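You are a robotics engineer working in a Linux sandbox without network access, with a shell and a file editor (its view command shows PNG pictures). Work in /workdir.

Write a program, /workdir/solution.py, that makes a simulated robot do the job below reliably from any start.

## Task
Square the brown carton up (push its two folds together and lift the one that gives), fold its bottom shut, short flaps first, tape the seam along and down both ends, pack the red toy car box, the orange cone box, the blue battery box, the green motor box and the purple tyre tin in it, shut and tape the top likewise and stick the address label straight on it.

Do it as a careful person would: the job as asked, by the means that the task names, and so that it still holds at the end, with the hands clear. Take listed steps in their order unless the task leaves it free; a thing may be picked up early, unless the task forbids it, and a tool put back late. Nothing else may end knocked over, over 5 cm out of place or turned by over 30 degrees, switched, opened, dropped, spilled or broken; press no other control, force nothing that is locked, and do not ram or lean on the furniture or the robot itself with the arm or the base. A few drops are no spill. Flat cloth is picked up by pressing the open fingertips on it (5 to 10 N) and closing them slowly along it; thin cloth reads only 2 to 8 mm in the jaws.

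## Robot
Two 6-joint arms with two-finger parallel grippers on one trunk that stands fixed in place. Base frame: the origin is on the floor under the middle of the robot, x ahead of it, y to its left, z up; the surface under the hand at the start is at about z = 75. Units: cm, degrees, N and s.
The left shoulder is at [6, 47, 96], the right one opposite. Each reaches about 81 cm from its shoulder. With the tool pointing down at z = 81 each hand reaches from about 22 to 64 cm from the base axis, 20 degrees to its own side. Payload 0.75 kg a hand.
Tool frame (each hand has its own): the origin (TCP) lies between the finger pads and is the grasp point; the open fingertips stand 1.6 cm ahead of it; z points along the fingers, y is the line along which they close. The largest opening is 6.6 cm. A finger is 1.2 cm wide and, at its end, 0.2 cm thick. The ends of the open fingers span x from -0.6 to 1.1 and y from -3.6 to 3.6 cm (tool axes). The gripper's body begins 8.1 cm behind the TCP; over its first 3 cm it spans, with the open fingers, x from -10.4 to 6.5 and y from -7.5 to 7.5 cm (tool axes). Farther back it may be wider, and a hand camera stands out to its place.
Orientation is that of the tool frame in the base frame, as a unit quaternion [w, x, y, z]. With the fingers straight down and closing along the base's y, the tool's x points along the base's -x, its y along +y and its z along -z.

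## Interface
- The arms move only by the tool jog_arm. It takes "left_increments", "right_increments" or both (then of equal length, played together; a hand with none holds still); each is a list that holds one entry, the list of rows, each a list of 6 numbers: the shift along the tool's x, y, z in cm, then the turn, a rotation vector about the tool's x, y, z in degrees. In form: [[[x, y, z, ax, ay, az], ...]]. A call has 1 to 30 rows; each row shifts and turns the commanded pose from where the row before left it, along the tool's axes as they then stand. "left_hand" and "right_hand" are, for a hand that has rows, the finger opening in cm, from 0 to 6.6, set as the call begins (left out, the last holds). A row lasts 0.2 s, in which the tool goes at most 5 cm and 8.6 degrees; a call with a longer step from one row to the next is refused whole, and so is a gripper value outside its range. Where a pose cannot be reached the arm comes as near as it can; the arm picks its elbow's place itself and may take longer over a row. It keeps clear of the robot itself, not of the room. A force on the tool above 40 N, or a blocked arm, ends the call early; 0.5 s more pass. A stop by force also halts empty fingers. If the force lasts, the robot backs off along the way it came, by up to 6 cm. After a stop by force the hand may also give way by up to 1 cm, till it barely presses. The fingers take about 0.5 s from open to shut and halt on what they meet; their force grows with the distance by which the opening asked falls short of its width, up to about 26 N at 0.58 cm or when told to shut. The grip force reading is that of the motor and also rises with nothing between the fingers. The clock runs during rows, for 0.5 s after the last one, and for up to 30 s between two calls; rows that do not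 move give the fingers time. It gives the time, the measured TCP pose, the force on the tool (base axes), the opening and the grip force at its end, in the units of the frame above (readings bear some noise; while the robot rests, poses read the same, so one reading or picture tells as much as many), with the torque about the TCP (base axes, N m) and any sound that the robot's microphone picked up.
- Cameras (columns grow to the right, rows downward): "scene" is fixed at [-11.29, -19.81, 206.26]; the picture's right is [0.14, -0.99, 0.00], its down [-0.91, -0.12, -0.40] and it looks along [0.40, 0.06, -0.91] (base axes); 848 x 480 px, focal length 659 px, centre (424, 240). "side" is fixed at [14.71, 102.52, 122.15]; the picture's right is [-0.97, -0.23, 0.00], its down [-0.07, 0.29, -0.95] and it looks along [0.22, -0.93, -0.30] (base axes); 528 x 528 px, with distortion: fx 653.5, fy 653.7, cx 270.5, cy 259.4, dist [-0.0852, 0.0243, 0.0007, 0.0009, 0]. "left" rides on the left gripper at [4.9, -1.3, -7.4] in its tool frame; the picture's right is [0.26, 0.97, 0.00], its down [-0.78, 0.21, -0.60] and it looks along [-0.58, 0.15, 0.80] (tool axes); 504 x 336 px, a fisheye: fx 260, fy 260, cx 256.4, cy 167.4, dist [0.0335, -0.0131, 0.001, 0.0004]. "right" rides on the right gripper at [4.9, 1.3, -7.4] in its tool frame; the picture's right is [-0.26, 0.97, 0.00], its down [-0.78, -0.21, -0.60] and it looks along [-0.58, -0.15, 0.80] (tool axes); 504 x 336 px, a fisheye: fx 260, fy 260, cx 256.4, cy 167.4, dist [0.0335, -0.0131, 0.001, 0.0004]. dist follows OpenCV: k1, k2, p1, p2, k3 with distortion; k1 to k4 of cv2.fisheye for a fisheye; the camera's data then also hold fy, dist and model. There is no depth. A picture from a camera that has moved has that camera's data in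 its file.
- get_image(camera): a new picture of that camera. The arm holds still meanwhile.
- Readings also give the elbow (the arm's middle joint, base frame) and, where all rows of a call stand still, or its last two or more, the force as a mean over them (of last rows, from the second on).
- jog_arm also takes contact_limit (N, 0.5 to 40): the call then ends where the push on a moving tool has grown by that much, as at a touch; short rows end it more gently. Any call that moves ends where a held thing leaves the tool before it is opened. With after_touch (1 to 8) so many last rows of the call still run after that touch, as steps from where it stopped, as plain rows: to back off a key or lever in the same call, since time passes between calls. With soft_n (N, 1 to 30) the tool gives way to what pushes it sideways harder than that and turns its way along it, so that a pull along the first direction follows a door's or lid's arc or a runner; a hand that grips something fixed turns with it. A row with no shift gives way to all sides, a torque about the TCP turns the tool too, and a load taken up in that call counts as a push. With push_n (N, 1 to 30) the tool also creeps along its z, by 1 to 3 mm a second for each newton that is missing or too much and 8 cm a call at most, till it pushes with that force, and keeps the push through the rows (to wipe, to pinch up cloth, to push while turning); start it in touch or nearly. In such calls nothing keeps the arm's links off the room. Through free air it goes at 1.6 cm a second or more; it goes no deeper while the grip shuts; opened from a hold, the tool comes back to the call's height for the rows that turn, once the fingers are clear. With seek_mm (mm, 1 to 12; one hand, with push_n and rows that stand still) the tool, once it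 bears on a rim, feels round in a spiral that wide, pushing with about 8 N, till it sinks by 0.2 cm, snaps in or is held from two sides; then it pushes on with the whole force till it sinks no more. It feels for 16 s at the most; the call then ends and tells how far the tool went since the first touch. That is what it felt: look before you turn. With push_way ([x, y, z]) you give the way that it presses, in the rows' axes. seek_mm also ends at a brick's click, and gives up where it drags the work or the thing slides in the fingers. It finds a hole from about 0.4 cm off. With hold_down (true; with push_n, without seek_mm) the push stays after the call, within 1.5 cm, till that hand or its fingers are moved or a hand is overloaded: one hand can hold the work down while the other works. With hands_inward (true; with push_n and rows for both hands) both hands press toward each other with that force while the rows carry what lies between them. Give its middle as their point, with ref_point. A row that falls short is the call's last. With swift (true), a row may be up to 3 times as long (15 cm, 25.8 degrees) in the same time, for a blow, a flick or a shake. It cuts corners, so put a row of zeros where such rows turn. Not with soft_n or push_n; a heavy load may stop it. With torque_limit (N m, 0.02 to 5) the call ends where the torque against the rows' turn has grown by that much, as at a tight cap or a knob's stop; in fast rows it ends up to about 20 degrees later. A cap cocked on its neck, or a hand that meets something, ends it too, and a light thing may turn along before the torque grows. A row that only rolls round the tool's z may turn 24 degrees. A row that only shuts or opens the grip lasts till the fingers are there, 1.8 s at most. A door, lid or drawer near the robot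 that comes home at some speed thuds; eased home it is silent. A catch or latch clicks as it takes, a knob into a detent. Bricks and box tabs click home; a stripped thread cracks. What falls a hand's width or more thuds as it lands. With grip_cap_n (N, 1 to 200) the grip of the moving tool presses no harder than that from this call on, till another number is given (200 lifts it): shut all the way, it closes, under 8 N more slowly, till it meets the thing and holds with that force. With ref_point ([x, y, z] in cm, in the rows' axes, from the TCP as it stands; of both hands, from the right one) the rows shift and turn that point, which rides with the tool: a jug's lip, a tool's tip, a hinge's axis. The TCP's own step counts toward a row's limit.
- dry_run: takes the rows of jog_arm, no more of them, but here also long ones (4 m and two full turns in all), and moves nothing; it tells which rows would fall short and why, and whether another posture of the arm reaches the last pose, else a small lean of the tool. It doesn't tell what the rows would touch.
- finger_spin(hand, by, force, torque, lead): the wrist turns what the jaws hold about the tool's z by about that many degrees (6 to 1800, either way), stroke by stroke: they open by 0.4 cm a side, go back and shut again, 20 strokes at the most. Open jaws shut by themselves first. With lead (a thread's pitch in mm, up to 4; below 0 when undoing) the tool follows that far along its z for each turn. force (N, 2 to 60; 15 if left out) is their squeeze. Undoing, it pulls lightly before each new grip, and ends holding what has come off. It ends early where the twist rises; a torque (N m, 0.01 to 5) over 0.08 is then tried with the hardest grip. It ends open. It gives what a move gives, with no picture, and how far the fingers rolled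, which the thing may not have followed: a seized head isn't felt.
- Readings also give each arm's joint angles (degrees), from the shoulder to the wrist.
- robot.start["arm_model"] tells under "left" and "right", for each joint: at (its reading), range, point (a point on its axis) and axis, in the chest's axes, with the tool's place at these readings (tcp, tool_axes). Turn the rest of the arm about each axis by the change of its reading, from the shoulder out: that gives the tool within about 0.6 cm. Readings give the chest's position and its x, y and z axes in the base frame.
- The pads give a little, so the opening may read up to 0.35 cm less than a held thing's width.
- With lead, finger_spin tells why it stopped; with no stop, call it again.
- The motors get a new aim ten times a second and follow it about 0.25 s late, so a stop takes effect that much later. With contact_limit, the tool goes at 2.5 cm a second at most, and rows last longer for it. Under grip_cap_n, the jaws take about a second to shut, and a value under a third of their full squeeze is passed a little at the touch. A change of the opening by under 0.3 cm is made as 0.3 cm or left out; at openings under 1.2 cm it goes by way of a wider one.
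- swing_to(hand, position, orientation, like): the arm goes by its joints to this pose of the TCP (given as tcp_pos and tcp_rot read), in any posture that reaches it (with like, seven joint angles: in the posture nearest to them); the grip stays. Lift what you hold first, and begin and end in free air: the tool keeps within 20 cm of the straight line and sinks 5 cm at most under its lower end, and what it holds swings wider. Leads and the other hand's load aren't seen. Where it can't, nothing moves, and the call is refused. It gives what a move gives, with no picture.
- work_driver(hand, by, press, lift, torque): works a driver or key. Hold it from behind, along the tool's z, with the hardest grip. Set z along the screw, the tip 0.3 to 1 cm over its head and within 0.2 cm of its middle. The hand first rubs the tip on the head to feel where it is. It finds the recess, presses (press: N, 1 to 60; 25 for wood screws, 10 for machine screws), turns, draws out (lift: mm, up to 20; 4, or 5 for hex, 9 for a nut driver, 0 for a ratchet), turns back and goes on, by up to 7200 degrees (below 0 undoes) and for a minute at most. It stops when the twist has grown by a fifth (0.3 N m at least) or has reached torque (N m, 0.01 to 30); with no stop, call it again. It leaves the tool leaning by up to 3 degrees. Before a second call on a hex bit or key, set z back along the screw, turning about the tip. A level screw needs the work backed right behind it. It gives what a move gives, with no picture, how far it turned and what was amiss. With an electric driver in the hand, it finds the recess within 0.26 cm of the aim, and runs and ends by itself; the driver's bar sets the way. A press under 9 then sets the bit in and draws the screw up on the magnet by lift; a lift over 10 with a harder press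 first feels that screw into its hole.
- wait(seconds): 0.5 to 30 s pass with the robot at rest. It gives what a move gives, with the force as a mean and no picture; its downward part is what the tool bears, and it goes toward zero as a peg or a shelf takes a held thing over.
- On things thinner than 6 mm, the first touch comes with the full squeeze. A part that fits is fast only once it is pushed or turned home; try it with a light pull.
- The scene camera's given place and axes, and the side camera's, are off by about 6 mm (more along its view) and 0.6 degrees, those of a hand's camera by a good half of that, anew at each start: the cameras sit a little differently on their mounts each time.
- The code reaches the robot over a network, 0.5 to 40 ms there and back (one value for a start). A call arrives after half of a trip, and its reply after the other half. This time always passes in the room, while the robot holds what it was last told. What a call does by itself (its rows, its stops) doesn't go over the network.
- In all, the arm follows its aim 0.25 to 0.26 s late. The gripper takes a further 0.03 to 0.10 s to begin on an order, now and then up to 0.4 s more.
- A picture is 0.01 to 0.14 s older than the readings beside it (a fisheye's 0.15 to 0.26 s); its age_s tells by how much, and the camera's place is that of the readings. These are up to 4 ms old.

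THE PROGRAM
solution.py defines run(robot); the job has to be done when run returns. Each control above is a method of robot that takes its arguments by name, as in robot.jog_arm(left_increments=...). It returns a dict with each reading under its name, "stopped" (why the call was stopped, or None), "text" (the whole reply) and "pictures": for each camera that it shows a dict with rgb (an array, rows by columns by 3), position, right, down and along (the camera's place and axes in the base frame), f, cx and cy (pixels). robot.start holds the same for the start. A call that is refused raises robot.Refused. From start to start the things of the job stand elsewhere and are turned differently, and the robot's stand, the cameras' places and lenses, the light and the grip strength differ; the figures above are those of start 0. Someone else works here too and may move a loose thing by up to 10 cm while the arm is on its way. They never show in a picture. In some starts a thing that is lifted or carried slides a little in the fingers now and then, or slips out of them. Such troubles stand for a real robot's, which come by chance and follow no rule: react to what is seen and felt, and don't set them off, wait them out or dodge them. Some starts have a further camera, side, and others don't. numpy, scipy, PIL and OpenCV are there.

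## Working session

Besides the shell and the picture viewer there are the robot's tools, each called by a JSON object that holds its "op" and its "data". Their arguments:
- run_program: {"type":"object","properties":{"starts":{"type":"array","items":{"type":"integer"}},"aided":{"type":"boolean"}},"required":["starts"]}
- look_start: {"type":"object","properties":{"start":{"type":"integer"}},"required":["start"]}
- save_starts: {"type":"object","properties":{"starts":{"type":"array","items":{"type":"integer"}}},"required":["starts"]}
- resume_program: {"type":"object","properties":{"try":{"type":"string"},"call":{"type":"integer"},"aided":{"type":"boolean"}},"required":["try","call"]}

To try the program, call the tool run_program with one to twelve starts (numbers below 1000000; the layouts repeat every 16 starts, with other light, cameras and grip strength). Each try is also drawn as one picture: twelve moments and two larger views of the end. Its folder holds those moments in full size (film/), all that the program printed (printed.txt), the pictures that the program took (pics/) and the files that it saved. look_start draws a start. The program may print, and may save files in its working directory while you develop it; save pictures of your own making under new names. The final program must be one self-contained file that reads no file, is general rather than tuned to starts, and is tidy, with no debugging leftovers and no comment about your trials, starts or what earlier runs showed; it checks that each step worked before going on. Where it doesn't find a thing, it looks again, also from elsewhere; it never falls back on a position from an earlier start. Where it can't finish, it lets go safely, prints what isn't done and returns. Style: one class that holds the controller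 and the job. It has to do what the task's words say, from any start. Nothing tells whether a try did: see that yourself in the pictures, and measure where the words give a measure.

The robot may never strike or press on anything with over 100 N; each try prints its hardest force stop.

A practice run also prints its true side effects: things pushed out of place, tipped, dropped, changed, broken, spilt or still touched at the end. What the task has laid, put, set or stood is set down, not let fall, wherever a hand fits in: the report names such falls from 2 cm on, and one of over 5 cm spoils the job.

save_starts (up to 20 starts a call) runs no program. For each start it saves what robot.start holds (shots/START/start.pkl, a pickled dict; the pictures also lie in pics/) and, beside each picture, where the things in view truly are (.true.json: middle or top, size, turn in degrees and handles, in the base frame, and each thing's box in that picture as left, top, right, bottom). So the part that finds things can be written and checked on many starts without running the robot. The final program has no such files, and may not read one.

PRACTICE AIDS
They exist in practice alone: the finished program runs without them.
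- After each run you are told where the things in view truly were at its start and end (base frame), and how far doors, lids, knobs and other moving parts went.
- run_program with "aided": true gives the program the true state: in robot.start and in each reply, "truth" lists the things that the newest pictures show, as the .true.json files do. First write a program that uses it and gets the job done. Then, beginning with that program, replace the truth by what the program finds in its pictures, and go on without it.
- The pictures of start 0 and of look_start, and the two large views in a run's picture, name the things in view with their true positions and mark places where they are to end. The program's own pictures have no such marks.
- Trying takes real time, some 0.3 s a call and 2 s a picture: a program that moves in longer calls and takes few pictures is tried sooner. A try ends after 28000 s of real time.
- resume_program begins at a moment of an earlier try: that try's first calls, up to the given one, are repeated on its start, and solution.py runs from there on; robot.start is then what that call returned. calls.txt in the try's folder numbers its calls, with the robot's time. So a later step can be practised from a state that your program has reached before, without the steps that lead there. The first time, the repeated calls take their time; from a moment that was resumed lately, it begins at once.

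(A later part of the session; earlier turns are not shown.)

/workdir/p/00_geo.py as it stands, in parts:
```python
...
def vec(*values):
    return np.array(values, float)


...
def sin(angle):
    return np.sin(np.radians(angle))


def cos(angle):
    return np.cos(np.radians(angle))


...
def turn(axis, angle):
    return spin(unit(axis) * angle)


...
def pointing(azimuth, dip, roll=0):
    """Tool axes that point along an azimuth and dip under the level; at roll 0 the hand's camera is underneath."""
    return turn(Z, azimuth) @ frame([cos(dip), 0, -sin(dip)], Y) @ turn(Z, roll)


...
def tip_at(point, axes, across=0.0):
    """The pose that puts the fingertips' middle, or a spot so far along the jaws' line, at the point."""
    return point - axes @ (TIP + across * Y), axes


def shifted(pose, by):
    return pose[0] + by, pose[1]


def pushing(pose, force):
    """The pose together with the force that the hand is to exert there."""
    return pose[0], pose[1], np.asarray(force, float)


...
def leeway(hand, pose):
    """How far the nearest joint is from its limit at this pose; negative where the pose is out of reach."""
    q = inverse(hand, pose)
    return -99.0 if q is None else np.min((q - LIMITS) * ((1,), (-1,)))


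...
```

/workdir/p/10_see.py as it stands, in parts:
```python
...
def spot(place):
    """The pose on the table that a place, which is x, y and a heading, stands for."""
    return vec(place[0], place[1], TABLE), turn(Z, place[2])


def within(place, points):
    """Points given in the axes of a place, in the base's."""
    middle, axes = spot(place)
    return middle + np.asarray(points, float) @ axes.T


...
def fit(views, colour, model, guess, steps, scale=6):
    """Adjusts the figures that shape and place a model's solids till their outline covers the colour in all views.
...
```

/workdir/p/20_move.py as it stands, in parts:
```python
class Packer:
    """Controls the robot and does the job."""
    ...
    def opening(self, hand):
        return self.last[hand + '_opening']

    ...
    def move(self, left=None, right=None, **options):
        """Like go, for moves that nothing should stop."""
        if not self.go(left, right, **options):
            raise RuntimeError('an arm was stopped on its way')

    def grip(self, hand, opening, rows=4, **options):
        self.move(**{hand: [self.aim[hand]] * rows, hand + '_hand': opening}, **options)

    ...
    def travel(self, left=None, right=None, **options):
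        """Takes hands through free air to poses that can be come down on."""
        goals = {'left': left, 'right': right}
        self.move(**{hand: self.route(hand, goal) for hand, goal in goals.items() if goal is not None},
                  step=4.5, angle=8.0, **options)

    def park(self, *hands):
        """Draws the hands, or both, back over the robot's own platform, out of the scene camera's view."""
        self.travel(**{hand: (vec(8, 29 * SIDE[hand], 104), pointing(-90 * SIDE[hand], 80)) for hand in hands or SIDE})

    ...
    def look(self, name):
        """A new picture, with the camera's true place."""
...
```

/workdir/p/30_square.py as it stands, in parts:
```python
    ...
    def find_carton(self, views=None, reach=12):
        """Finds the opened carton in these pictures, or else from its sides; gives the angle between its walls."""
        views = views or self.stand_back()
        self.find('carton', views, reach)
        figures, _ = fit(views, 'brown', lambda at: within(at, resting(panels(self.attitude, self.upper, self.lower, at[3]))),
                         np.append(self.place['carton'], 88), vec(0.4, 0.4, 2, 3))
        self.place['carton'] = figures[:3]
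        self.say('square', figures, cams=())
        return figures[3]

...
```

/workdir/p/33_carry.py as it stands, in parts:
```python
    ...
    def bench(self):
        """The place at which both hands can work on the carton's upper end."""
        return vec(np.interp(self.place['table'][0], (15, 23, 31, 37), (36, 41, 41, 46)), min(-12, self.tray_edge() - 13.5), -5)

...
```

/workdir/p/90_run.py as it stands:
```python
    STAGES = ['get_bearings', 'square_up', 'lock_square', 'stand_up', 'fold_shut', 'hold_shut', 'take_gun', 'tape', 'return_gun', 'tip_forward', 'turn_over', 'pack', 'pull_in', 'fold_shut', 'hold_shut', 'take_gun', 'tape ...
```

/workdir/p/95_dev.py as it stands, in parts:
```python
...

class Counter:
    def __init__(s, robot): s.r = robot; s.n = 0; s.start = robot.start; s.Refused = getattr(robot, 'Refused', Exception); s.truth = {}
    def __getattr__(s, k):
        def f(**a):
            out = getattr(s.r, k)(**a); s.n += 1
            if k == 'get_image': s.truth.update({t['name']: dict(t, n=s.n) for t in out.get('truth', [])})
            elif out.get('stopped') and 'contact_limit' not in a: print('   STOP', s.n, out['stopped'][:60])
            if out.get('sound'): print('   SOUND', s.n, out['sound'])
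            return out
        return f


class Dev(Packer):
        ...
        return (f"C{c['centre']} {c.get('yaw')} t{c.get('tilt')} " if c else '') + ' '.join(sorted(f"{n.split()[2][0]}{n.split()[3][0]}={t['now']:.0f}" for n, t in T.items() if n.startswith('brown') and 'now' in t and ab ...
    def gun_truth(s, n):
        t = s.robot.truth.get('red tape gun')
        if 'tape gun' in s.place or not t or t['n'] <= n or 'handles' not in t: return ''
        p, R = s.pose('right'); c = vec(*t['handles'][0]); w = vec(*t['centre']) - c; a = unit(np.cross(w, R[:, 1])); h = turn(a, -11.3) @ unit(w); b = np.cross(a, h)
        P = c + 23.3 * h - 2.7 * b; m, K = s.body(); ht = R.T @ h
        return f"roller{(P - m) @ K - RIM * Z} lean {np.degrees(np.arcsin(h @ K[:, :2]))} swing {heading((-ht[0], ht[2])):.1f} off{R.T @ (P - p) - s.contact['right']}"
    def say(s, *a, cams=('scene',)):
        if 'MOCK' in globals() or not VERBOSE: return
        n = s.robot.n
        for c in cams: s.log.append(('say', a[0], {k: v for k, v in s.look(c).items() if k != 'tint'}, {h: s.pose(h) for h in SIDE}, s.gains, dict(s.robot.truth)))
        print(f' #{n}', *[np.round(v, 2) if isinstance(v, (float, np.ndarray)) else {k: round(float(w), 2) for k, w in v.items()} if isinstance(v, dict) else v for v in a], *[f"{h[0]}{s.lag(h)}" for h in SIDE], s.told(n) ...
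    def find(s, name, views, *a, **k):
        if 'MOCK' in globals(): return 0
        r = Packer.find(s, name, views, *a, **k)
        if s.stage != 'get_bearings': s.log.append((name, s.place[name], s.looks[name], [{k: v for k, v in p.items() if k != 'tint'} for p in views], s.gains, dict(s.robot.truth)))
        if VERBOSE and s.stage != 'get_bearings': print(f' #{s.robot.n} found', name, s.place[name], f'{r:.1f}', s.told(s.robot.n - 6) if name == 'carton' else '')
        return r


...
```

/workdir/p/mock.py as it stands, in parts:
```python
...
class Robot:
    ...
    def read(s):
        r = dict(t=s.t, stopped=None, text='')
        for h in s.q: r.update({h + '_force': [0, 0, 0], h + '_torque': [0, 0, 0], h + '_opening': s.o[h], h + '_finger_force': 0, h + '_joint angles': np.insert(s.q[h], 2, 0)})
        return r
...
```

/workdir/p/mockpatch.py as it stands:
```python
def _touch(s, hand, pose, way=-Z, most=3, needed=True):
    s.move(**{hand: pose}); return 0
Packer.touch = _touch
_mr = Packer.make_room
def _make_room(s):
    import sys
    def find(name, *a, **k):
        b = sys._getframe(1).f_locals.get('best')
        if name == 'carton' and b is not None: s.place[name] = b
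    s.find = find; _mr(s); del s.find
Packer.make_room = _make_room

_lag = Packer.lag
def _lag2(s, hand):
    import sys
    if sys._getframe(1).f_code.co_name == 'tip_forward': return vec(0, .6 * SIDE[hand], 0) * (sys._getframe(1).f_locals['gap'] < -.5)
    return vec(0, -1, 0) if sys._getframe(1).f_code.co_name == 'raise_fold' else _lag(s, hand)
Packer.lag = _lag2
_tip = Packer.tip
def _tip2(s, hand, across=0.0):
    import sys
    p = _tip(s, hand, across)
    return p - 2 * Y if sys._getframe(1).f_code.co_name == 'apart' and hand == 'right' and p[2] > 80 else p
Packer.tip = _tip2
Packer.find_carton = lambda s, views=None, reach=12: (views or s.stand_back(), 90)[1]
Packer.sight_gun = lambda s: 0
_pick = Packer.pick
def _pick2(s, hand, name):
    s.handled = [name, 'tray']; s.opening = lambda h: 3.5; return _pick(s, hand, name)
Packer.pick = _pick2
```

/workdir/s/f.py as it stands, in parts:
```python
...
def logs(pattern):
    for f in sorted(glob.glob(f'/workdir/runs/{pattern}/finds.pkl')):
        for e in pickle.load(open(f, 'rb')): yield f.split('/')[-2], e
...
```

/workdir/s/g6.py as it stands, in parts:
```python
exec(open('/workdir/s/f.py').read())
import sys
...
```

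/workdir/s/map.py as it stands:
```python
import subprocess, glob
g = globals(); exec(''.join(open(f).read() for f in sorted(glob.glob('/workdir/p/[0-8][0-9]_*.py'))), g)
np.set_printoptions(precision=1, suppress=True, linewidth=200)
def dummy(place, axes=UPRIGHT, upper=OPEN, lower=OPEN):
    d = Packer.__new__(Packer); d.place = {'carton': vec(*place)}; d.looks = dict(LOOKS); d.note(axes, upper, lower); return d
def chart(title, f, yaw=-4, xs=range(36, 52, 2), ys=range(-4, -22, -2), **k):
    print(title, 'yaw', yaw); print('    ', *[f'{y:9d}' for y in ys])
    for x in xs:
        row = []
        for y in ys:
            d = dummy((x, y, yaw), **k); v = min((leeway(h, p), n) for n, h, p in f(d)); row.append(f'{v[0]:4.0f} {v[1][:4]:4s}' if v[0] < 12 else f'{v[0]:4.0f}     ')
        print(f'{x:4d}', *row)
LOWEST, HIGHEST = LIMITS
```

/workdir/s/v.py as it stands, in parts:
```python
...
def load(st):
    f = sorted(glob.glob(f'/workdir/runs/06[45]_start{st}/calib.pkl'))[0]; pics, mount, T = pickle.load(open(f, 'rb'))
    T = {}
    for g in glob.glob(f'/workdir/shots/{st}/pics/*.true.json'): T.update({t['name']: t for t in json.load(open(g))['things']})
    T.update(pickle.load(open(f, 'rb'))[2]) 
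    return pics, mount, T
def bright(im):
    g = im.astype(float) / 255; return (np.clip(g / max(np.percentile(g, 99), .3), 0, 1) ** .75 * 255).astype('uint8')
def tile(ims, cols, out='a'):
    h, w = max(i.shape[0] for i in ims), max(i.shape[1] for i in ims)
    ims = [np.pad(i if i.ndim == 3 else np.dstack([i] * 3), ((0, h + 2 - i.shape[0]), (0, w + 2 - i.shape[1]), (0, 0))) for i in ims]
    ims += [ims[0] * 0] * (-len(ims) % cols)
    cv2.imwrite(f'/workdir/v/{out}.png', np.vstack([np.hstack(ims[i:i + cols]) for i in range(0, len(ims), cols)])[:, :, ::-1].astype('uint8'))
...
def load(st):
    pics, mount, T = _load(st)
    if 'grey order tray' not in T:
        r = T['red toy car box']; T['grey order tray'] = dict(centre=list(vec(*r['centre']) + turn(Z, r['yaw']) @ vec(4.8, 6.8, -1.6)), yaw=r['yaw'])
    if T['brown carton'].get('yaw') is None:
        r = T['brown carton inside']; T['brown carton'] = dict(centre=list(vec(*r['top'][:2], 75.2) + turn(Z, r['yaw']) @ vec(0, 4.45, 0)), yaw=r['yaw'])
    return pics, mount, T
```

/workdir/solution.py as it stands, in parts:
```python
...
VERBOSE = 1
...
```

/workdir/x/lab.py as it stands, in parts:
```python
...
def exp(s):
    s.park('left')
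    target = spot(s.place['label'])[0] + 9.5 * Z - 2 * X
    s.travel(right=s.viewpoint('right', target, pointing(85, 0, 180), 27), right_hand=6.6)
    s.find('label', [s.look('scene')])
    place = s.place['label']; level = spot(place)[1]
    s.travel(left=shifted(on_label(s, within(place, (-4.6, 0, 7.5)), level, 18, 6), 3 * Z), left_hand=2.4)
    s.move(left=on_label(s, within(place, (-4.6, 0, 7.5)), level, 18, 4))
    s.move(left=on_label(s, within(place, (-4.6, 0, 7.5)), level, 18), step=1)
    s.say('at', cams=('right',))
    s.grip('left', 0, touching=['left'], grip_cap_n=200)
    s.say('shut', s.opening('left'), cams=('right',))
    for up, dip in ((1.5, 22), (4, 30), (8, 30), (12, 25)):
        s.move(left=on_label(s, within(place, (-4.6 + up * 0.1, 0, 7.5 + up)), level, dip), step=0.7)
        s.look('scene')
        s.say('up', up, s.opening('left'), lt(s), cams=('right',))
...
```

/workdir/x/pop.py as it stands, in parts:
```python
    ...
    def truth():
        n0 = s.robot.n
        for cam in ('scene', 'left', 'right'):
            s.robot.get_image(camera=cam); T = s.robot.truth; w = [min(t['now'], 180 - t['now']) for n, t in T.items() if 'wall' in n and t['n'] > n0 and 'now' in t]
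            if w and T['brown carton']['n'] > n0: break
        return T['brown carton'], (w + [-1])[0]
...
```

{"op": "resume_program", "data": {"try": "082_start11", "call": 641, "aided": true}}

```text
start 11: the program ran to its end; ended at 1005 s after 10 calls; force stops 1, the hardest at 40 N; side effects: parcel label is still touched; picture: runs/084_start11/film.png
truly, at the start (base frame, cm): brown carton middle [41.1, -3.0, 75.2], turned -92.0 degrees; red toy car box middle [27.7, 29.3, 77.2], turned -90.0 degrees; brown carton inside top [36.6, -2.9, 82.8], turned -92.0 degrees; orange cone box middle [35.1, 29.7, 77.0], turned -90.0 degrees; blue battery box middle [42.0, 26.5, 77.2], turned -90.0 degrees; green motor box middle [36.1, 18.5, 76.9], turned -90.0 degrees; purple tyre tin middle [28.1, 18.1, 77.2], turned -90.0 degrees; address label middle [53.8, 17.8, 82.5], turned -86.0 degrees; grey order tray middle [34.5, 24.5, 75.6], turned -90.0 degrees; brown carton left bottom flap middle [32.7, 0.8, 75.8], turned to 0.0 degrees (shut 90.0, open 0.0); brown carton front bottom flap middle [32.2, -2.7, 75.2], turned to 0.0 degrees (shut 90.0, open 0.0); brown carton left wall middle [41.2, 0.5, 75.8], turned to 2.0 degrees (shut 90.0, open 0.0); label feeder middle [56.4, 18.0, 78.7], turned -86.0 degrees; remote control middle [56.2, 44.0, 76.3], turned -86.0 degrees; brown carton back bottom flap middle [31.8, -17.7, 76.1], turned to 0.0 degrees (shut 90.0, open 0.0); brown carton left top flap middle [49.7, 0.2, 75.8], turned to 0.0 degrees (shut 90.0, open 0.0)
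truly, at the end (base frame, cm): brown carton middle [39.8, -5.5, 81.0], turned -6.0 degrees; address label middle [53.9, 17.9, 83.0], turned -82.0 degrees; label feeder middle [56.4, 18.0, 78.7], turned -86.0 degrees; grey order tray middle [34.5, 24.5, 75.6], turned -90.0 degrees; brown carton front top flap middle [39.8, -9.4, 86.1], turned to 90.1 degrees (shut 90.0, open 0.0); brown carton right top flap middle [46.8, -14.1, 85.2], turned to 89.8 degrees (shut 90.0, open 0.0); brown carton right wall middle [50.2, -14.4, 80.2], turned to 89.0 degrees (shut 90.0, open 0.0); plush bee middle [66.7, 31.7, 77.8]; brown carton back top flap middle [39.3, -17.1, 86.1], turned to 89.7 degrees (shut 90.0, open 0.0); carton leaflet middle [71.2, -11.2, 88.3], turned -89.0 degrees; brown carton left top flap middle [32.2, -12.4, 86.3], turned to 89.8 degrees (shut 90.0, open 0.0); remote control middle [56.2, 44.0, 76.3], turned -86.0 degrees; reverse button middle [59.7, 43.4, 77.7], slid to -0.0 (shut 0.0, open 0.2); forward button middle [59.5, 45.0, 77.7], slid to -0.0 (shut 0.0, open 0.2); brown carton back wall middle [38.5, -20.9, 81.0], turned to 91.0 degrees (shut 90.0, open 0.0); brown carton back bottom flap middle [38.5, -17.0, 76.0], turned to 90.0 degrees (shut 90.0, open 0.0)
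truly, parts that move: brown carton left bottom flap turns from 90 (shut) to 0 (open) degrees: 0 at the start, 0 to 0 on the way, 0 at the end; brown carton front bottom flap turns from 90 (shut) to 0 (open) degrees: 0 at the start, 0 to 0 on the way, 0 at the end; brown carton left wall turns from 90 (shut) to 0 (open) degrees: 2 at the start, 2 to 89 on the way, 89 at the end; brown carton back bottom flap turns from 90 (shut) to 0 (open) degrees: 0 at the start, 0 to 90 on the way, 90 at the end; brown carton left top flap turns from 90 (shut) to 0 (open) degrees: 0 at the start, 0 to 89.8 on the way, 89.8 at the end; brown carton front top flap turns from 90 (shut) to 0 (open) degrees: 90 at the start, 90 to 90.1 on the way, 90.1 at the end; brown carton right top flap turns from 90 (shut) to 0 (open) degrees: 89.7 at the start, 89.7 to 89.8 on the way, 89.8 at the end; brown carton back top flap turns from 90 (shut) to 0 (open) degrees: 89.8 at the start, 89.7 to 89.8 on the way, 89.7 at the end
from 082_start11/state_641.pkl
 #645 found label [53.8 18.6  5. ] 0.0 
 #648 at l[ 0.1  0.1 -0.1] r[ 0.9 -0.4  7.4] C[40.0, -5.4, 81.3] -7.0 t90 bb=90 bt=90 ft=90 lt=90 rt=90 rw=89 
   STOP 651 stopped in row 2 (right hand): the force on the tool passed 
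FAIL exp 651 an arm was stopped on its way
```

```bash
cd /workdir && sed -i 's/9.5 \* Z - 2 \* X/13 * Z + 0 * X/; s/pointing(85, 0, 180), 27), right_hand=6.6/pointing(85, 22, 180), 27), right_hand=0/' x/lab.py && p/x lab 0
```

```text
(no output)
```

{"op": "resume_program", "data": {"try": "082_start11", "call": 641, "aided": true}}

```text
start 11: the program ran to its end; ended at 1016 s after 28 calls; force stops 0; side effects: parcel label is still touched; picture: runs/085_start11/film.png
truly, at the start (base frame, cm): brown carton middle [41.1, -3.0, 75.2], turned -92.0 degrees; red toy car box middle [27.7, 29.3, 77.2], turned -90.0 degrees; brown carton inside top [36.6, -2.9, 82.8], turned -92.0 degrees; orange cone box middle [35.1, 29.7, 77.0], turned -90.0 degrees; blue battery box middle [42.0, 26.5, 77.2], turned -90.0 degrees; green motor box middle [36.1, 18.5, 76.9], turned -90.0 degrees; purple tyre tin middle [28.1, 18.1, 77.2], turned -90.0 degrees; address label middle [53.8, 17.8, 82.5], turned -86.0 degrees; grey order tray middle [34.5, 24.5, 75.6], turned -90.0 degrees; brown carton left bottom flap middle [32.7, 0.8, 75.8], turned to 0.0 degrees (shut 90.0, open 0.0); brown carton front bottom flap middle [32.2, -2.7, 75.2], turned to 0.0 degrees (shut 90.0, open 0.0); brown carton left wall middle [41.2, 0.5, 75.8], turned to 2.0 degrees (shut 90.0, open 0.0); label feeder middle [56.4, 18.0, 78.7], turned -86.0 degrees; remote control middle [56.2, 44.0, 76.3], turned -86.0 degrees; brown carton back bottom flap middle [31.8, -17.7, 76.1], turned to 0.0 degrees (shut 90.0, open 0.0); brown carton left top flap middle [49.7, 0.2, 75.8], turned to 0.0 degrees (shut 90.0, open 0.0)
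truly, at the end (base frame, cm): brown carton middle [39.1, -6.1, 80.2], turned -8.0 degrees; address label middle [53.6, 17.7, 91.3], turned -84.0 degrees; label feeder middle [56.4, 18.0, 78.7], turned -86.0 degrees; grey order tray middle [34.5, 24.5, 75.6], turned -90.0 degrees; brown carton front top flap middle [38.6, -9.8, 85.3], turned to 90.0 degrees (shut 90.0, open 0.0); brown carton right top flap middle [45.5, -14.7, 84.9], turned to 89.7 degrees (shut 90.0, open 0.0); plush bee middle [66.7, 31.7, 77.8]; brown carton right wall middle [49.3, -15.2, 80.2], turned to 89.0 degrees (shut 90.0, open 0.0); carton leaflet middle [71.2, -11.2, 88.3], turned -89.0 degrees; brown carton back top flap middle [37.8, -17.5, 85.3], turned to 89.8 degrees (shut 90.0, open 0.0); brown carton left top flap middle [30.9, -12.7, 84.9], turned to 89.7 degrees (shut 90.0, open 0.0); reverse button middle [59.7, 43.4, 77.7], slid to -0.0 (shut 0.0, open 0.2); remote control middle [56.2, 44.0, 76.3], turned -86.0 degrees; forward button middle [59.5, 45.0, 77.7], slid to -0.0 (shut 0.0, open 0.2); brown carton back wall middle [37.3, -21.3, 80.2], turned to 91.0 degrees (shut 90.0, open 0.0); brown carton back bottom flap middle [37.8, -17.5, 75.2], turned to 90.0 degrees (shut 90.0, open 0.0)
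truly, parts that move: brown carton left bottom flap turns from 90 (shut) to 0 (open) degrees: 0 at the start, 0 to 0 on the way, 0 at the end; brown carton front bottom flap turns from 90 (shut) to 0 (open) degrees: 0 at the start, 0 to 0 on the way, 0 at the end; brown carton left wall turns from 90 (shut) to 0 (open) degrees: 2 at the start, 2 to 89 on the way, 89 at the end; brown carton back bottom flap turns from 90 (shut) to 0 (open) degrees: 0 at the start, 0 to 90 on the way, 90 at the end; brown carton left top flap turns from 90 (shut) to 0 (open) degrees: 0 at the start, 0 to 89.7 on the way, 89.7 at the end; brown carton front top flap turns from 90 (shut) to 0 (open) degrees: 90 at the start, 90 to 90 on the way, 90 at the end; brown carton right top flap turns from 90 (shut) to 0 (open) degrees: 89.7 at the start, 89.7 to 89.7 on the way, 89.7 at the end; brown carton back top flap turns from 90 (shut) to 0 (open) degrees: 89.8 at the start, 89.8 to 89.8 on the way, 89.8 at the end
from 082_start11/state_641.pkl
 #645 found label [53.8 18.6  4.9] 0.0 
 #648 at l[ 0.2  0.  -0.2] r[-0.3 -0.1  0.9] C[39.1, -6.1, 80.2] -8.0 t90 bt=90 ft=90 lt=90 lw=89 rt=90 rw=89 
 #651 shut 0.03 l[ 0.6 -0.1  1.1] r[-0.4  0.   0.9] C[39.1, -6.1, 80.2] -8.0 t90 bt=90 ft=90 lt=90 lw=89 rt=90 rw=89 
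 #655 up 1.5 0.0 [53.6, 18.1, 83.3] -83.0 t1 [82.5, 84.1] l[0.1 0.1 0.1] r[-0.4  0.   0.8] C[39.1, -6.1, 80.2] -8.0 t90 bt=90 ft=90 lt=90 lw=89 rt=90 rw=89 
 #659 up 4 0.0 [53.5, 17.9, 84.5] -84.0 t20 [82.5, 86.6] l[-0.  -0.1 -0.1] r[-0.3  0.   0.8] C[39.1, -6.1, 80.2] -8.0 t90 bb=90 bt=90 ft=90 lt=90 rt=90 rw=89 
 #663 up 8 0.0 [52.9, 17.8, 86.8] -84.0 t44 [83.0, 90.5] l[ 0.  -0.  -0.1] r[-0.3  0.   0.8] C[39.1, -6.1, 80.2] -8.0 t90 bb=90 bt=90 ft=90 lt=90 rt=90 rw=89 
 #667 up 12 0.0 [53.6, 17.7, 91.2] -84.0 t40 [87.7, 94.6] l[ 0.1 -0.1  0.2] r[-0.3  0.   0.7] C[39.1, -6.1, 80.2] -8.0 t90 bb=90 bt=90 ft=90 lt=90 rt=90 rw=89 
== exp #669 t=1016
```

```bash
cd /workdir && cat > s/g7.py <<'E'
exec(open('/workdir/s/f.py').read())
import sys
x0,y0,x1,y1=map(int,sys.argv[3].split(',')); k=float(sys.argv[4])
ims=[cv2.putText(cv2.resize(bright(e[2]['rgb'])[y0:y1,x0:x1],None,fx=k,fy=k,interpolation=cv2.INTER_CUBIC),e[1],(3,14),0,.5,(0,255,255)) for run,e in logs(sys.argv[1]) if e[0]=='say' and e[2]['name']==sys.argv[2]]
ims=[ims[int(i)] for i in sys.argv[5:]] or ims
tile(ims,max(1,1400//ims[0].shape[1]))
E
python s/g7.py '085*' right 120,0,380,170 1.7
```

```text
(no output)
```

View /workdir/v/a.png

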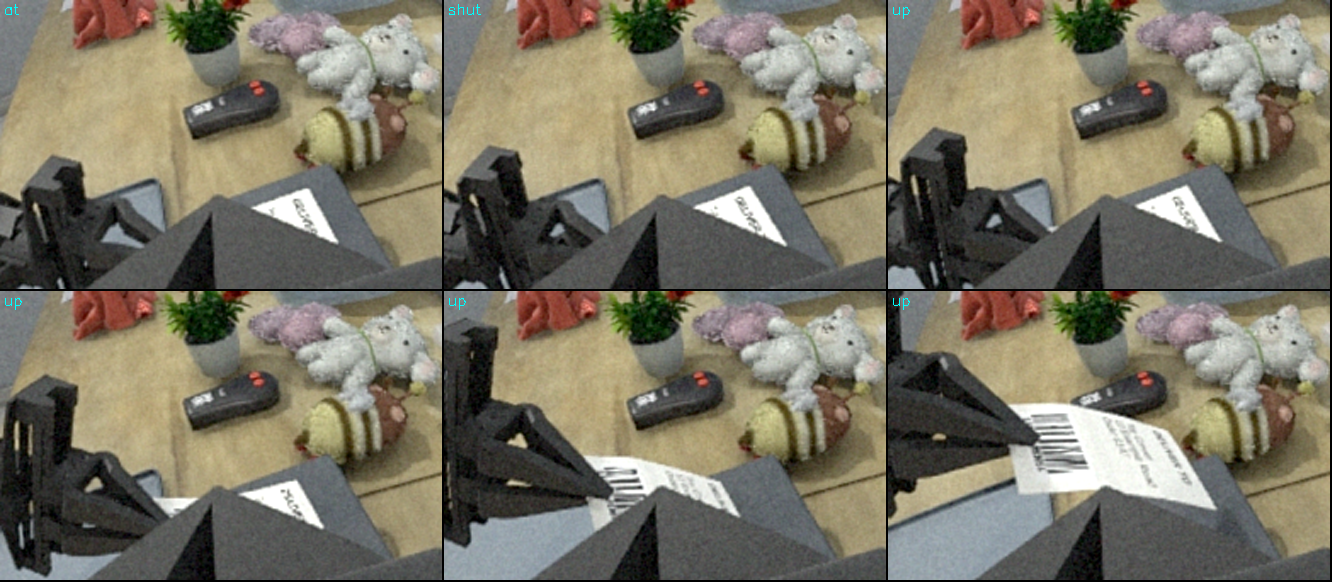

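```bash
cd /workdir && cat > p/50_label.py <<'E'

    # ------------------------------------------------------------ the label

    def pinching(self, place, along, high, dip, back=0.0):
        """The left hand's pose, so far behind a point over a label's place, for a label that dips away from it."""
        axes = spot(place)[1] @ turn(Y, dip) @ pointing(-30, 0, 90)
        return tip_at(within(place, (along, 0, high)) - back * axes[:, 2], axes)

    def take_label(self):
        """Pinches the label's overhang and peels it off the feeder."""
        self.park()
        self.find('label', [self.look('scene')])
        place = self.place['label']
        self.travel(left=shifted(self.pinching(place, -4.4, 7.9, 18, 6), 3 * Z), left_hand=3.2)
        self.move(left=[self.pinching(place, -4.4, 7.9, 18, back) for back in (4, 0)], step=1)
        self.grip('left', 0, touching=['left'], grip_cap_n=200)
        self.say('pinched', self.opening('left'))
        self.move(left=[self.pinching(place, along, high, dip) for along, high, dip in
                        ((-4.3, 9.4, 22), (-4, 12, 30), (-2.5, 16, 30), (-2.5, 21, 15))], step=0.7)

    def sight_label(self, place, along, high):
        """Where the label would come to lie that the hand holds over this place."""
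        def model(at):
            return [within(at, [(along + x, y, high + z) for x, z in ends for y in (-3.8, 3.8)])
                    for ends in zip(curve(at[3]), curve(at[3])[1:])]

        def curve(droop):
            dips = 15 + droop * vec(0, 0.6, 0.9, 1)
            return np.cumsum([(-1.3 * cos(15), 1.3 * sin(15)), *zip(2.85 * cos(dips), -2.85 * sin(dips))], axis=0)

        seen = self.look('scene')
        at, share = fit([seen], 'white', model, np.append(place, 25), vec(0.5, 0.5, 3, 5))
        self.say('label', at, at[:3] - place, share)
        if share < 0.5:
            raise RuntimeError('the label is not in the hand')
        return at[:3]

    def dabbing(self, place, along, across, up=0.0):
        """The right hand's pose with its fingertips pressing on the label at this place, or so far above."""
        pose = tip_at(within(place, (along, across, 10.8 + up)), spot(place)[1] @ pointing(85, 65, 180))
        return pushing(pose, (0 if up else -9) * Z)

    def stick_label(self):
        """Lays the label along the seam, its far end first, and presses it down all over."""
        self.find_carton([self.look('scene')], 3)
        goal = vec(*self.at(0, 2.5, 0)[:2], self.place['carton'][2])
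        place = goal.copy()
        self.move(left=self.pinching(place, -3.2, 19.5, 15))
        for _ in range(3):
            place += goal - self.sight_label(place, -3.2, 19.5) - (goal - place)
            place = goal - (place - goal) if False else place
            break
        self.move(left=self.pinching(place, -3.2, 19.5, 15))
E
python - <<'E'
import re
s=open('/workdir/p/50_label.py').read()
i=s.index("        place = goal.copy()")
s=s[:i]+'''        self.move(left=self.pinching(goal, -3.2, 19.5, 15))
        place = 2 * goal - self.sight_label(goal, -3.2, 19.5)
        self.move(left=self.pinching(place, -3.2, 19.5, 15))
        self.sight_label(goal, -3.2, 19.5)
        self.travel(right=self.dabbing(goal, 3, -14, 6), right_hand=1.8)
        for along, high, dip in ((-3.2, 16, 15), (-3.7, 14.5, 15), (-4.2, 13, 15), (-4.4, 12.2, 18)):
            self.move(left=self.pinching(place, along, high, dip), step=0.5)
            self.say('laying', high, self.label_truth(), cams=('right',))
        self.move(right=[self.dabbing(goal, 3.9, 0, 3), self.dabbing(goal, 3.9, 0, 0.5), self.dabbing(goal, 3.9, 0),
                         self.dabbing(goal, 3.9, 0, 1.5), self.dabbing(goal, 1, 0, 1.5), self.dabbing(goal, 1, 0)], step=1)
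        self.say('pinned', self.label_truth(), cams=('right',))
        self.move(left=[self.pinching(place, -4.4, 12.5, 18)] * 4, left_hand=1.3)
        self.say('opened', self.label_truth(), cams=('right',))
        self.move(left=[self.pinching(place, -7, 12.5, 18), self.pinching(place, -9, 14, 18, 2)], step=0.5)
        self.say('left', self.label_truth(), cams=('right',))
        self.park('left')
        self.move(right=self.dabbing(goal, 1, 0, 1.5), step=1)
        for along, across in [(along, across) for along in (0, -3.9, 3.9) for across in (0, -2.6, 2.6)]:
            self.move(right=[self.dabbing(goal, along, across, up) for up in (2.2, 0, 0, 0, 2.2)], step=1)
        self.say('dabbed', self.label_truth(), cams=('right',))
        self.park('right')
        self.say('done', self.label_truth())
'''
open('/workdir/p/50_label.py','w').write(s)
s=open('/workdir/p/95_dev.py').read()
s=s.replace("    def gun_truth(s, n):","""    def label_truth(s):
        if 'MOCK' in globals() or not VERBOSE: return ''
        s.look('scene'); t = s.robot.truth.get('address label'); return f"{t['centre']} {t.get('yaw')} t{t.get('tilt')} {t.get('foot_top_z')}" if t else ''
    def gun_truth(s, n):""")
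open('/workdir/p/95_dev.py','w').write(s)
E
sed -i "s/'tape', 'return_gun'\]/'tape', 'return_gun', 'take_label', 'stick_label']/" p/90_run.py; echo "Packer.sight_label = lambda s, place, *a: place" >> p/mockpatch.py; p/b && N=2 python p/mock.py 0 1 7 11 12 15
```

```text
1 FAIL stick_label 456 the left hand cannot reach [56. 12. 96.]
7 FAIL stick_label 456 the left hand cannot reach [52. 13. 96.]
18 take_label  lim=((0.2,l,4,1231),12) arms=((14.9,1224),1) room=((-1.5,l,1231,tabl),7) speed=((-10.0,l,1227),15)
19 stick_label lim=((15.6,l,3,1260),12) arms=((0.8,1273),0) room=((1.5,l,1273,plat),11) speed=((-9.3,l,1275),12)
time 894
```

```bash
cd /workdir && python - <<'E'
exec(open('/workdir/s/map.py').read())
import pickle
P=pickle.load(open('s/places.pkl','rb'))
for rel in (-10,-15,-20,-25,-30):
    def pin(place, along, high, dip, back=0.0):
        axes = spot(place)[1] @ turn(Y, dip) @ pointing(rel, 0, 90)
        return tip_at(within(place, (along, 0, high)) - back * axes[:, 2], axes)
    a=[];b=[]
    for s in range(16):
        d=Packer.__new__(Packer); d.place=P[s]; be=d.bench()
        a.append(min(leeway('left',pin(P[s]['label'],*k)) for k in ((-4.4,10.9,18,6),(-4.4,7.9,18),(-4,12,30),(-3,16,35),(-3,19,35))))
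        b.append(min(leeway('left',pin(vec(be[0],be[1]+2.5,yaw),*k)) for yaw in (-3,-14) for k in ((-3.2,19.5,15),(-4.4,12.2,18))))
    print(rel,np.round(a).astype(int),np.round(b).astype(int))
E
```

```text
-10 [17 10 22 24 12 19 19  8 10 20 22 26 17 21 18 17] [ 9 18 19 18 18 18 18 18 18 18 18 19 17 18 18 10]
-15 [19  3 16 23  5 19 13  2  3 13 15 20 18 15 11 19] [13 21 21 21 21 21 21 21 21 21 21 22 20 21 21 14]
-20 [13 -3  9 17 -1 12  6 -4 -3  6  8 14 11  8  4 21] [16 23 24 23 23 23 23 23 24 23 23 24 22 23 23 17]
-25 [ 5 -1  5 11 -4  4  0 -1 -2 -1  1  9  4  1 -1 15] [19 25 26 25 25 25 25 25 26 25 25 26 24 25 25 19]
-30 [-2 -1 -1  4  4 -2 -3 -2  8 -1 -4  6 -2 -2 -4  9] [21 27 27 27 27 27 27 27 27 27 27 28 25 27 27 21]
```

```bash
cd /workdir && python - <<'E'
exec(open('/workdir/s/map.py').read())
import pickle
P=pickle.load(open('s/places.pkl','rb'))
for rel in (-10,-14,-18):
  for dip in (15,20,25):
    def pin(place, along, high, dip, back=0.0):
        axes = spot(place)[1] @ turn(Y, dip) @ pointing(rel, 0, 90)
        return tip_at(within(place, (along, 0, high)) - back * axes[:, 2], axes)
    a=[];b=[]
    for s in range(16):
        d=Packer.__new__(Packer); d.place=P[s]; be=d.bench()
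        a.append(min(leeway('left',pin(P[s]['label'],*k)) for k in ((-4.4,10.9,18,6),(-4.4,7.9,18),(-4,12,dip),(-3,16,dip),(-4,19.5,15))))
        b.append(min(leeway('left',pin(vec(be[0],be[1]+2.5,yaw),*k)) for yaw in (-3,-14) for k in ((-3.2,19.5,15),(-4.4,12.2,18))))
    print(rel,dip,np.round(a).astype(int),np.round(b).astype(int))
E
```

```text
-10 15 [17 26 33 24 27 19 29 22 24 24 22 34 17 26 29 17] [ 9 18 19 18 18 18 18 18 18 18 18 19 17 18 18 10]
-10 20 [17 23 33 24 25 19 29 22 24 24 22 34 17 26 29 17] [ 9 18 19 18 18 18 18 18 18 18 18 19 17 18 18 10]
-10 25 [17 16 32 24 19 19 27 19 23 24 22 34 17 26 25 17] [ 9 18 19 18 18 18 18 18 18 18 18 19 17 18 18 10]
-14 15 [18 17 34 25 21 21 30 13 15 25 23 34 18 27 30 19] [13 20 21 20 20 20 20 20 21 20 20 21 19 20 20 13]
-14 20 [18 17 34 25 21 21 30 13 15 25 23 34 18 27 28 19] [13 20 21 20 20 20 20 20 21 20 20 21 19 20 20 13]
-14 25 [18 14 29 25 16 21 24 13 15 20 20 32 18 23 22 19] [13 20 21 20 20 20 20 20 21 20 20 21 19 20 20 13]
-18 15 [19  7 27 26 12 21 25  4  7 25 23 33 19 28 22 20] [15 22 23 22 22 22 22 22 23 22 22 23 21 22 22 16]
-18 20 [19  7 27 26 12 21 25  4  7 23 22 33 19 26 22 20] [15 22 23 22 22 22 22 22 23 22 22 23 21 22 22 16]
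-18 25 [18  7 26 26 12 19 21  4  7 16 16 30 16 20 20 20] [15 22 23 22 22 22 22 22 23 22 22 23 21 22 22 16]
```

```bash
cd /workdir && python - <<'E'
s=open('/workdir/p/50_label.py').read()
s=s.replace("pointing(-30, 0, 90)","pointing(-13, 0, 90)").replace("((-4.3, 9.4, 22), (-4, 12, 30), (-2.5, 16, 30), (-2.5, 21, 15))","((-4.3, 9.4, 20), (-4, 12, 22), (-2.8, 16, 20), (-3.5, 19.5, 15))")
open('/workdir/p/50_label.py','w').write(s)
E
p/b && N=2 python p/mock.py 0 1 7 8 11 12 15
```

```text
18 take_label  lim=((15.1,l,3,1229),7) arms=((14.9,1224),1) room=((0.6,l,1231,tabl),7) speed=((-9.9,l,1227),7)
19 stick_label lim=((14.0,l,1,1266),0) arms=((0.2,1264),0) room=((1.4,l,1273,plat),11) speed=((-7.7,l,1260),8)
time 902
```

{"op": "resume_program", "data": {"try": "082_start11", "call": 641, "aided": true}}

```text
start 11: the program ran to its end; ended at 1077 s after 61 calls; force stops 0; side effects: none; picture: runs/086_start11/film.png
truly, at the start (base frame, cm): brown carton middle [41.1, -3.0, 75.2], turned -92.0 degrees; red toy car box middle [27.7, 29.3, 77.2], turned -90.0 degrees; brown carton inside top [36.6, -2.9, 82.8], turned -92.0 degrees; orange cone box middle [35.1, 29.7, 77.0], turned -90.0 degrees; blue battery box middle [42.0, 26.5, 77.2], turned -90.0 degrees; green motor box middle [36.1, 18.5, 76.9], turned -90.0 degrees; purple tyre tin middle [28.1, 18.1, 77.2], turned -90.0 degrees; address label middle [53.8, 17.8, 82.5], turned -86.0 degrees; grey order tray middle [34.5, 24.5, 75.6], turned -90.0 degrees; brown carton left bottom flap middle [32.7, 0.8, 75.8], turned to 0.0 degrees (shut 90.0, open 0.0); brown carton front bottom flap middle [32.2, -2.7, 75.2], turned to 0.0 degrees (shut 90.0, open 0.0); brown carton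 left wall middle [41.2, 0.5, 75.8], turned to 2.0 degrees (shut 90.0, open 0.0); label feeder middle [56.4, 18.0, 78.7], turned -86.0 degrees; remote control middle [56.2, 44.0, 76.3], turned -86.0 degrees; brown carton back bottom flap middle [31.8, -17.7, 76.1], turned to 0.0 degrees (shut 90.0, open 0.0); brown carton left top flap middle [49.7, 0.2, 75.8], turned to 0.0 degrees (shut 90.0, open 0.0)
truly, at the end (base frame, cm): brown carton middle [38.9, -5.9, 80.2], turned -7.0 degrees; address label middle [38.8, -11.2, 85.6], turned -97.0 degrees; brown carton left top flap middle [30.8, -12.6, 84.9], turned to 89.7 degrees (shut 90.0, open 0.0); brown carton left wall middle [27.0, -12.2, 80.2], turned to 88.9 degrees (shut 90.0, open 0.0); brown carton back top flap middle [37.8, -17.4, 85.3], turned to 89.7 degrees (shut 90.0, open 0.0); grey order tray middle [34.5, 24.5, 75.6], turned -90.0 degrees; brown carton back wall middle [37.3, -21.2, 80.2], turned to 91.1 degrees (shut 90.0, open 0.0); brown carton front top flap middle [38.5, -9.7, 85.3], turned to 90.1 degrees (shut 90.0, open 0.0); brown carton back bottom flap middle [37.8, -17.4, 75.2], turned to 90.0 degrees (shut 90.0, open 0.0)
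truly, parts that move: brown carton left bottom flap turns from 90 (shut) to 0 (open) degrees: 0 at the start, 0 to 0 on the way, 0 at the end; brown carton front bottom flap turns from 90 (shut) to 0 (open) degrees: 0 at the start, 0 to 0 on the way, 0 at the end; brown carton left wall turns from 90 (shut) to 0 (open) degrees: 2 at the start, 2 to 89 on the way, 88.9 at the end; brown carton back bottom flap turns from 90 (shut) to 0 (open) degrees: 0 at the start, 0 to 90 on the way, 90 at the end; brown carton left top flap turns from 90 (shut) to 0 (open) degrees: 0 at the start, 0 to 89.8 on the way, 89.7 at the end; brown carton front top flap turns from 90 (shut) to 0 (open) degrees: 90 at the start, 90 to 90.1 on the way, 90.1 at the end; brown carton right top flap turns from 90 (shut) to 0 (open) degrees: 89.7 at the start, 89.7 to 89.8 on the way, 89.7 at the end; brown carton back top flap turns from 90 (shut) to 0 (open) degrees: 89.8 at the start, 89.6 to 89.8 on the way, 89.7 at the end
from 082_start11/state_641.pkl
 #644 found label [53.8 18.6  5. ] 0.0 
 #647 pinched 0.12 l[ 0.1 -0.4  0.4] r[ 0.1 -0.5  0.1] C[39.1, -6.1, 80.2] -8.0 t90 bb=90 bt=90 ft=90 lt=90 lw=89 rt=90 rw=89 
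== take_label #649 t=1002
 #650 found carton [ 38.8 -13.2  -6.3] 0.1 C[39.1, -6.1, 80.2] -8.0 t90 bb=90 bt=90 ft=90 lt=90 lw=89 rt=90 rw=89
 #650 square [ 38.8 -13.2  -6.5  91.3] l[ 0.2  0.  -0.3] r[ 0.1 -0.6  0.1]  
 #652 label [ 38.6 -10.2  -4.8  20.9] [-0.5  0.5  1.7] 0.9322991 l[-0.3  0.2  0.6] r[ 0.1 -0.6  0. ] C[39.1, -6.1, 80.2] -8.0 t90 bb=90 bt=90 ft=90 lt=90 lw=89 rt=90 rw=89 
 #655 label [ 39.2 -10.8  -6.1  21.8] [ 0.2 -0.1  0.4] 0.9310333 l[0.1 0.  0.1] r[ 0.1 -0.6  0. ] C[39.1, -6.1, 80.2] -8.0 t90 bb=90 bt=90 ft=90 lt=90 lw=89 rt=90 rw=89 
 #659 laying 16 [39.7, -11.6, 87.8] -97.0 t27 [85.5, 90.1] l[ 0.1 -0.1 -0.3] r[0.2 0.1 0.1] C[39.1, -6.1, 80.2] -8.0 t90 bb=90 bt=90 ft=90 lt=90 lw=89 rt=90 rw=89 
 #663 laying 14.5 [39.5, -11.4, 87.2] -97.0 t19 [85.5, 88.9] l[ 0. -0.  0.] r[0.3 0.1 0.2] C[39.1, -6.1, 80.2] -8.0 t90 bb=90 bt=90 ft=90 lt=90 lw=89 rt=90 rw=89 
 #667 laying 13 [39.0, -11.4, 86.5] -97.0 t10 [85.5, 87.5] l[-0.1 -0.  -0. ] r[0.3 0.1 0.2] C[39.1, -6.1, 80.2] -8.0 t90 bb=90 bt=90 ft=90 lt=90 lw=89 rt=90 rw=89 
 #671 laying 12.2 [38.9, -11.2, 86.1] -97.0 t2 [85.5, 86.8] l[0.1 0.1 0.1] r[0.3 0.2 0.2] C[39.0, -6.0, 80.2] -7.0 t90 bb=90 bt=90 ft=90 lt=90 lw=89 rt=90 rw=89 
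 #675 pinned [38.9, -11.2, 86.2] -97.0 t1 [85.5, 86.9] l[0.  0.1 0.1] r[-0.3 -0.3 -0.1] C[39.0, -5.9, 80.2] -7.0 t90 bb=90 bt=90 ft=90 lt=90 lw=89 rt=90 rw=89 
 #679 opened [38.9, -11.2, 86.2] -97.0 t0 [85.5, 86.8] l[ 0.1 -0.   0.4] r[-0.4 -0.2 -0.1] C[39.0, -5.9, 80.2] -7.0 t90 bb=90 bt=90 ft=90 lt=90 lw=89 rt=90 rw=89 
 #683 left [38.8, -11.2, 85.7] -97.0 t0 [85.5, 86.0] l[-0.4  0.  -0.9] r[-0.3 -0.2 -0.1] C[39.0, -5.9, 80.2] -7.0 t90 bb=90 bt=90 ft=90 lt=90 lw=89 rt=90 rw=89 
 #697 dabbed [38.8, -11.2, 85.6] -97.0 t0 [85.5, 85.6] l[ 0.1  0.1 -0. ] r[-0.   0.2  0.2] C[38.9, -5.9, 80.2] -7.0 t90 bb=90 bt=90 ft=90 lt=90 lw=89 rt=90 rw=89 
 #701 done [38.8, -11.2, 85.6] -97.0 t0 [85.5, 85.6] l[ 0.1  0.1 -0. ] r[-0.1  0.2 -0.1] C[38.9, -5.9, 80.2] -7.0 t90 bb=90 bt=90 ft=90 lt=90 lw=89 
== stick_label #702 t=1077
```

```bash
cd /workdir; python s/g7.py '086*' right 60,0,440,260 0.9 && cp v/a.png v/b.png && python - <<'E'
import cv2,numpy as np,glob
fs=sorted(glob.glob('/workdir/runs/086_start11/pics/*_scene.png'))
im=cv2.imread(fs[-1]); a=cv2.resize(im[120:330,400:730],None,fx=2.2,fy=2.2,interpolation=cv2.INTER_CUBIC); b=cv2.imread('/workdir/v/b.png')
cv2.imwrite('/workdir/v/a.png',np.vstack([b,np.pad(a,((0,0),(0,b.shape[1]-a.shape[1]),(0,0)))]))
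E
```

```text
(no output)
```

View /workdir/v/a.png

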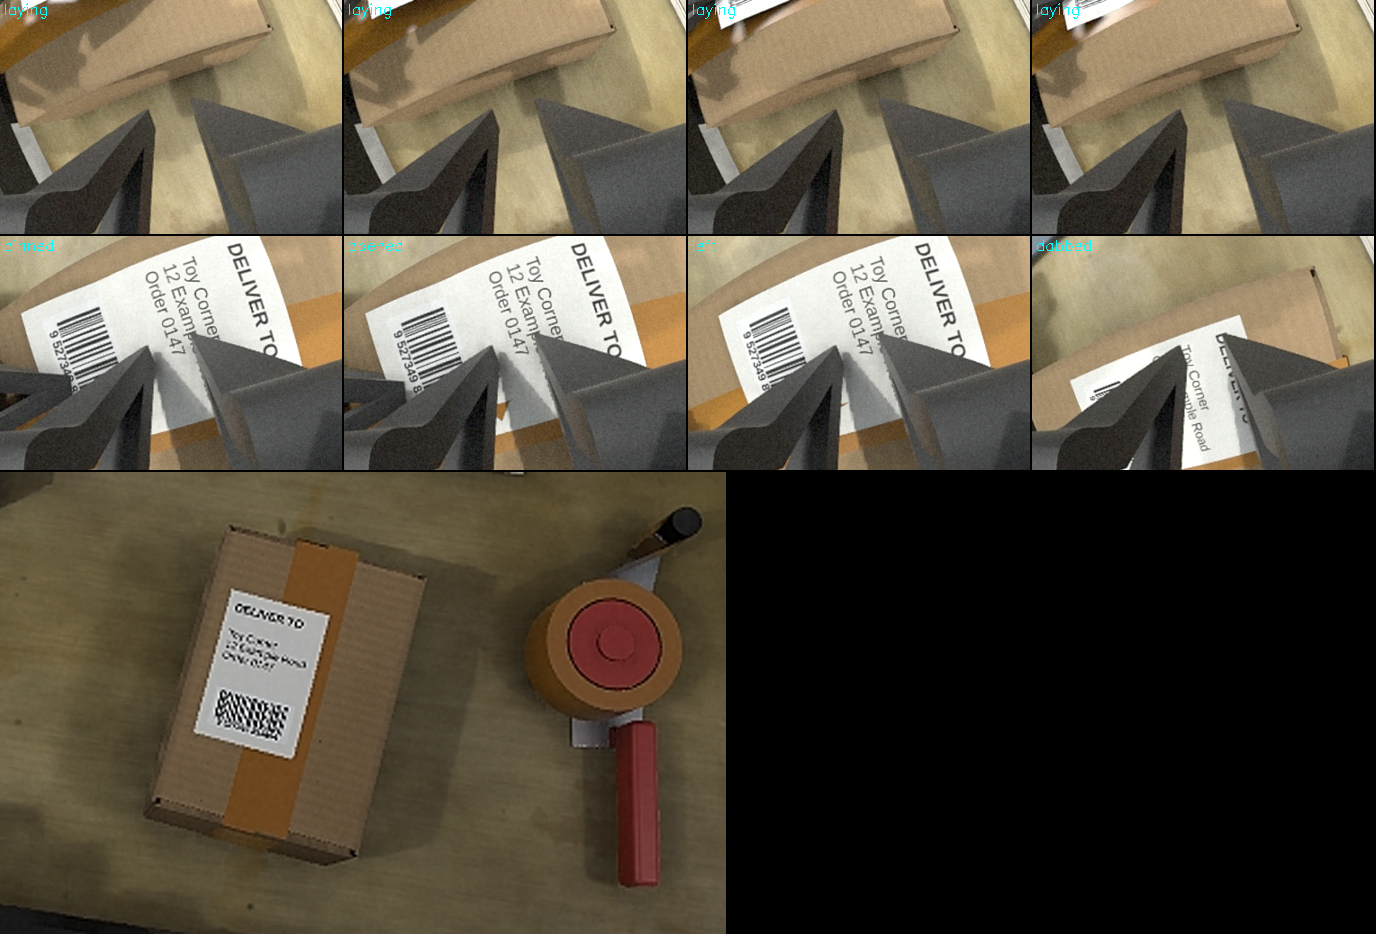

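```bash
cd /workdir && python - <<'E'
s=open('/workdir/p/95_dev.py').read()
s=s.replace("class Counter:","""import builtins
def print(*a, **k):
    if 'MOCK' in globals(): return builtins.print(*a, **k)
    with open('log.txt', 'a') as f: builtins.print(*a, file=f)
    if not str(a[0]).startswith((' #', '==', '   ')) or 'LOUD' in globals(): builtins.print(*a)


class Counter:""",1)
open('/workdir/p/95_dev.py','w').write(s)
s=open('/workdir/p/50_label.py').read()
s=s.replace("""        for along, high, dip in ((-3.2, 16, 15), (-3.7, 14.5, 15), (-4.2, 13, 15), (-4.4, 12.2, 18)):
            self.move(left=self.pinching(place, along, high, dip), step=0.5)
            self.say('laying', high, self.label_truth(), cams=('right',))
""","""        self.move(left=[self.pinching(place, *where) for where in ((-3.4, 16, 15), (-3.7, 14.5, 15), (-4.1, 13, 15), (-4.2, 12.2, 18))],
                  step=0.5)
        self.say('laid', self.label_truth(), cams=())
""").replace("-4.4, 12.5, 18)] * 4","-4.2, 12.5, 18)] * 4").replace(", cams=('right',))",", cams=())").replace("-3.2, 19.5","-3.4, 19.5")
open('/workdir/p/50_label.py','w').write(s)
E
p/b
```

```text
(no output)
```

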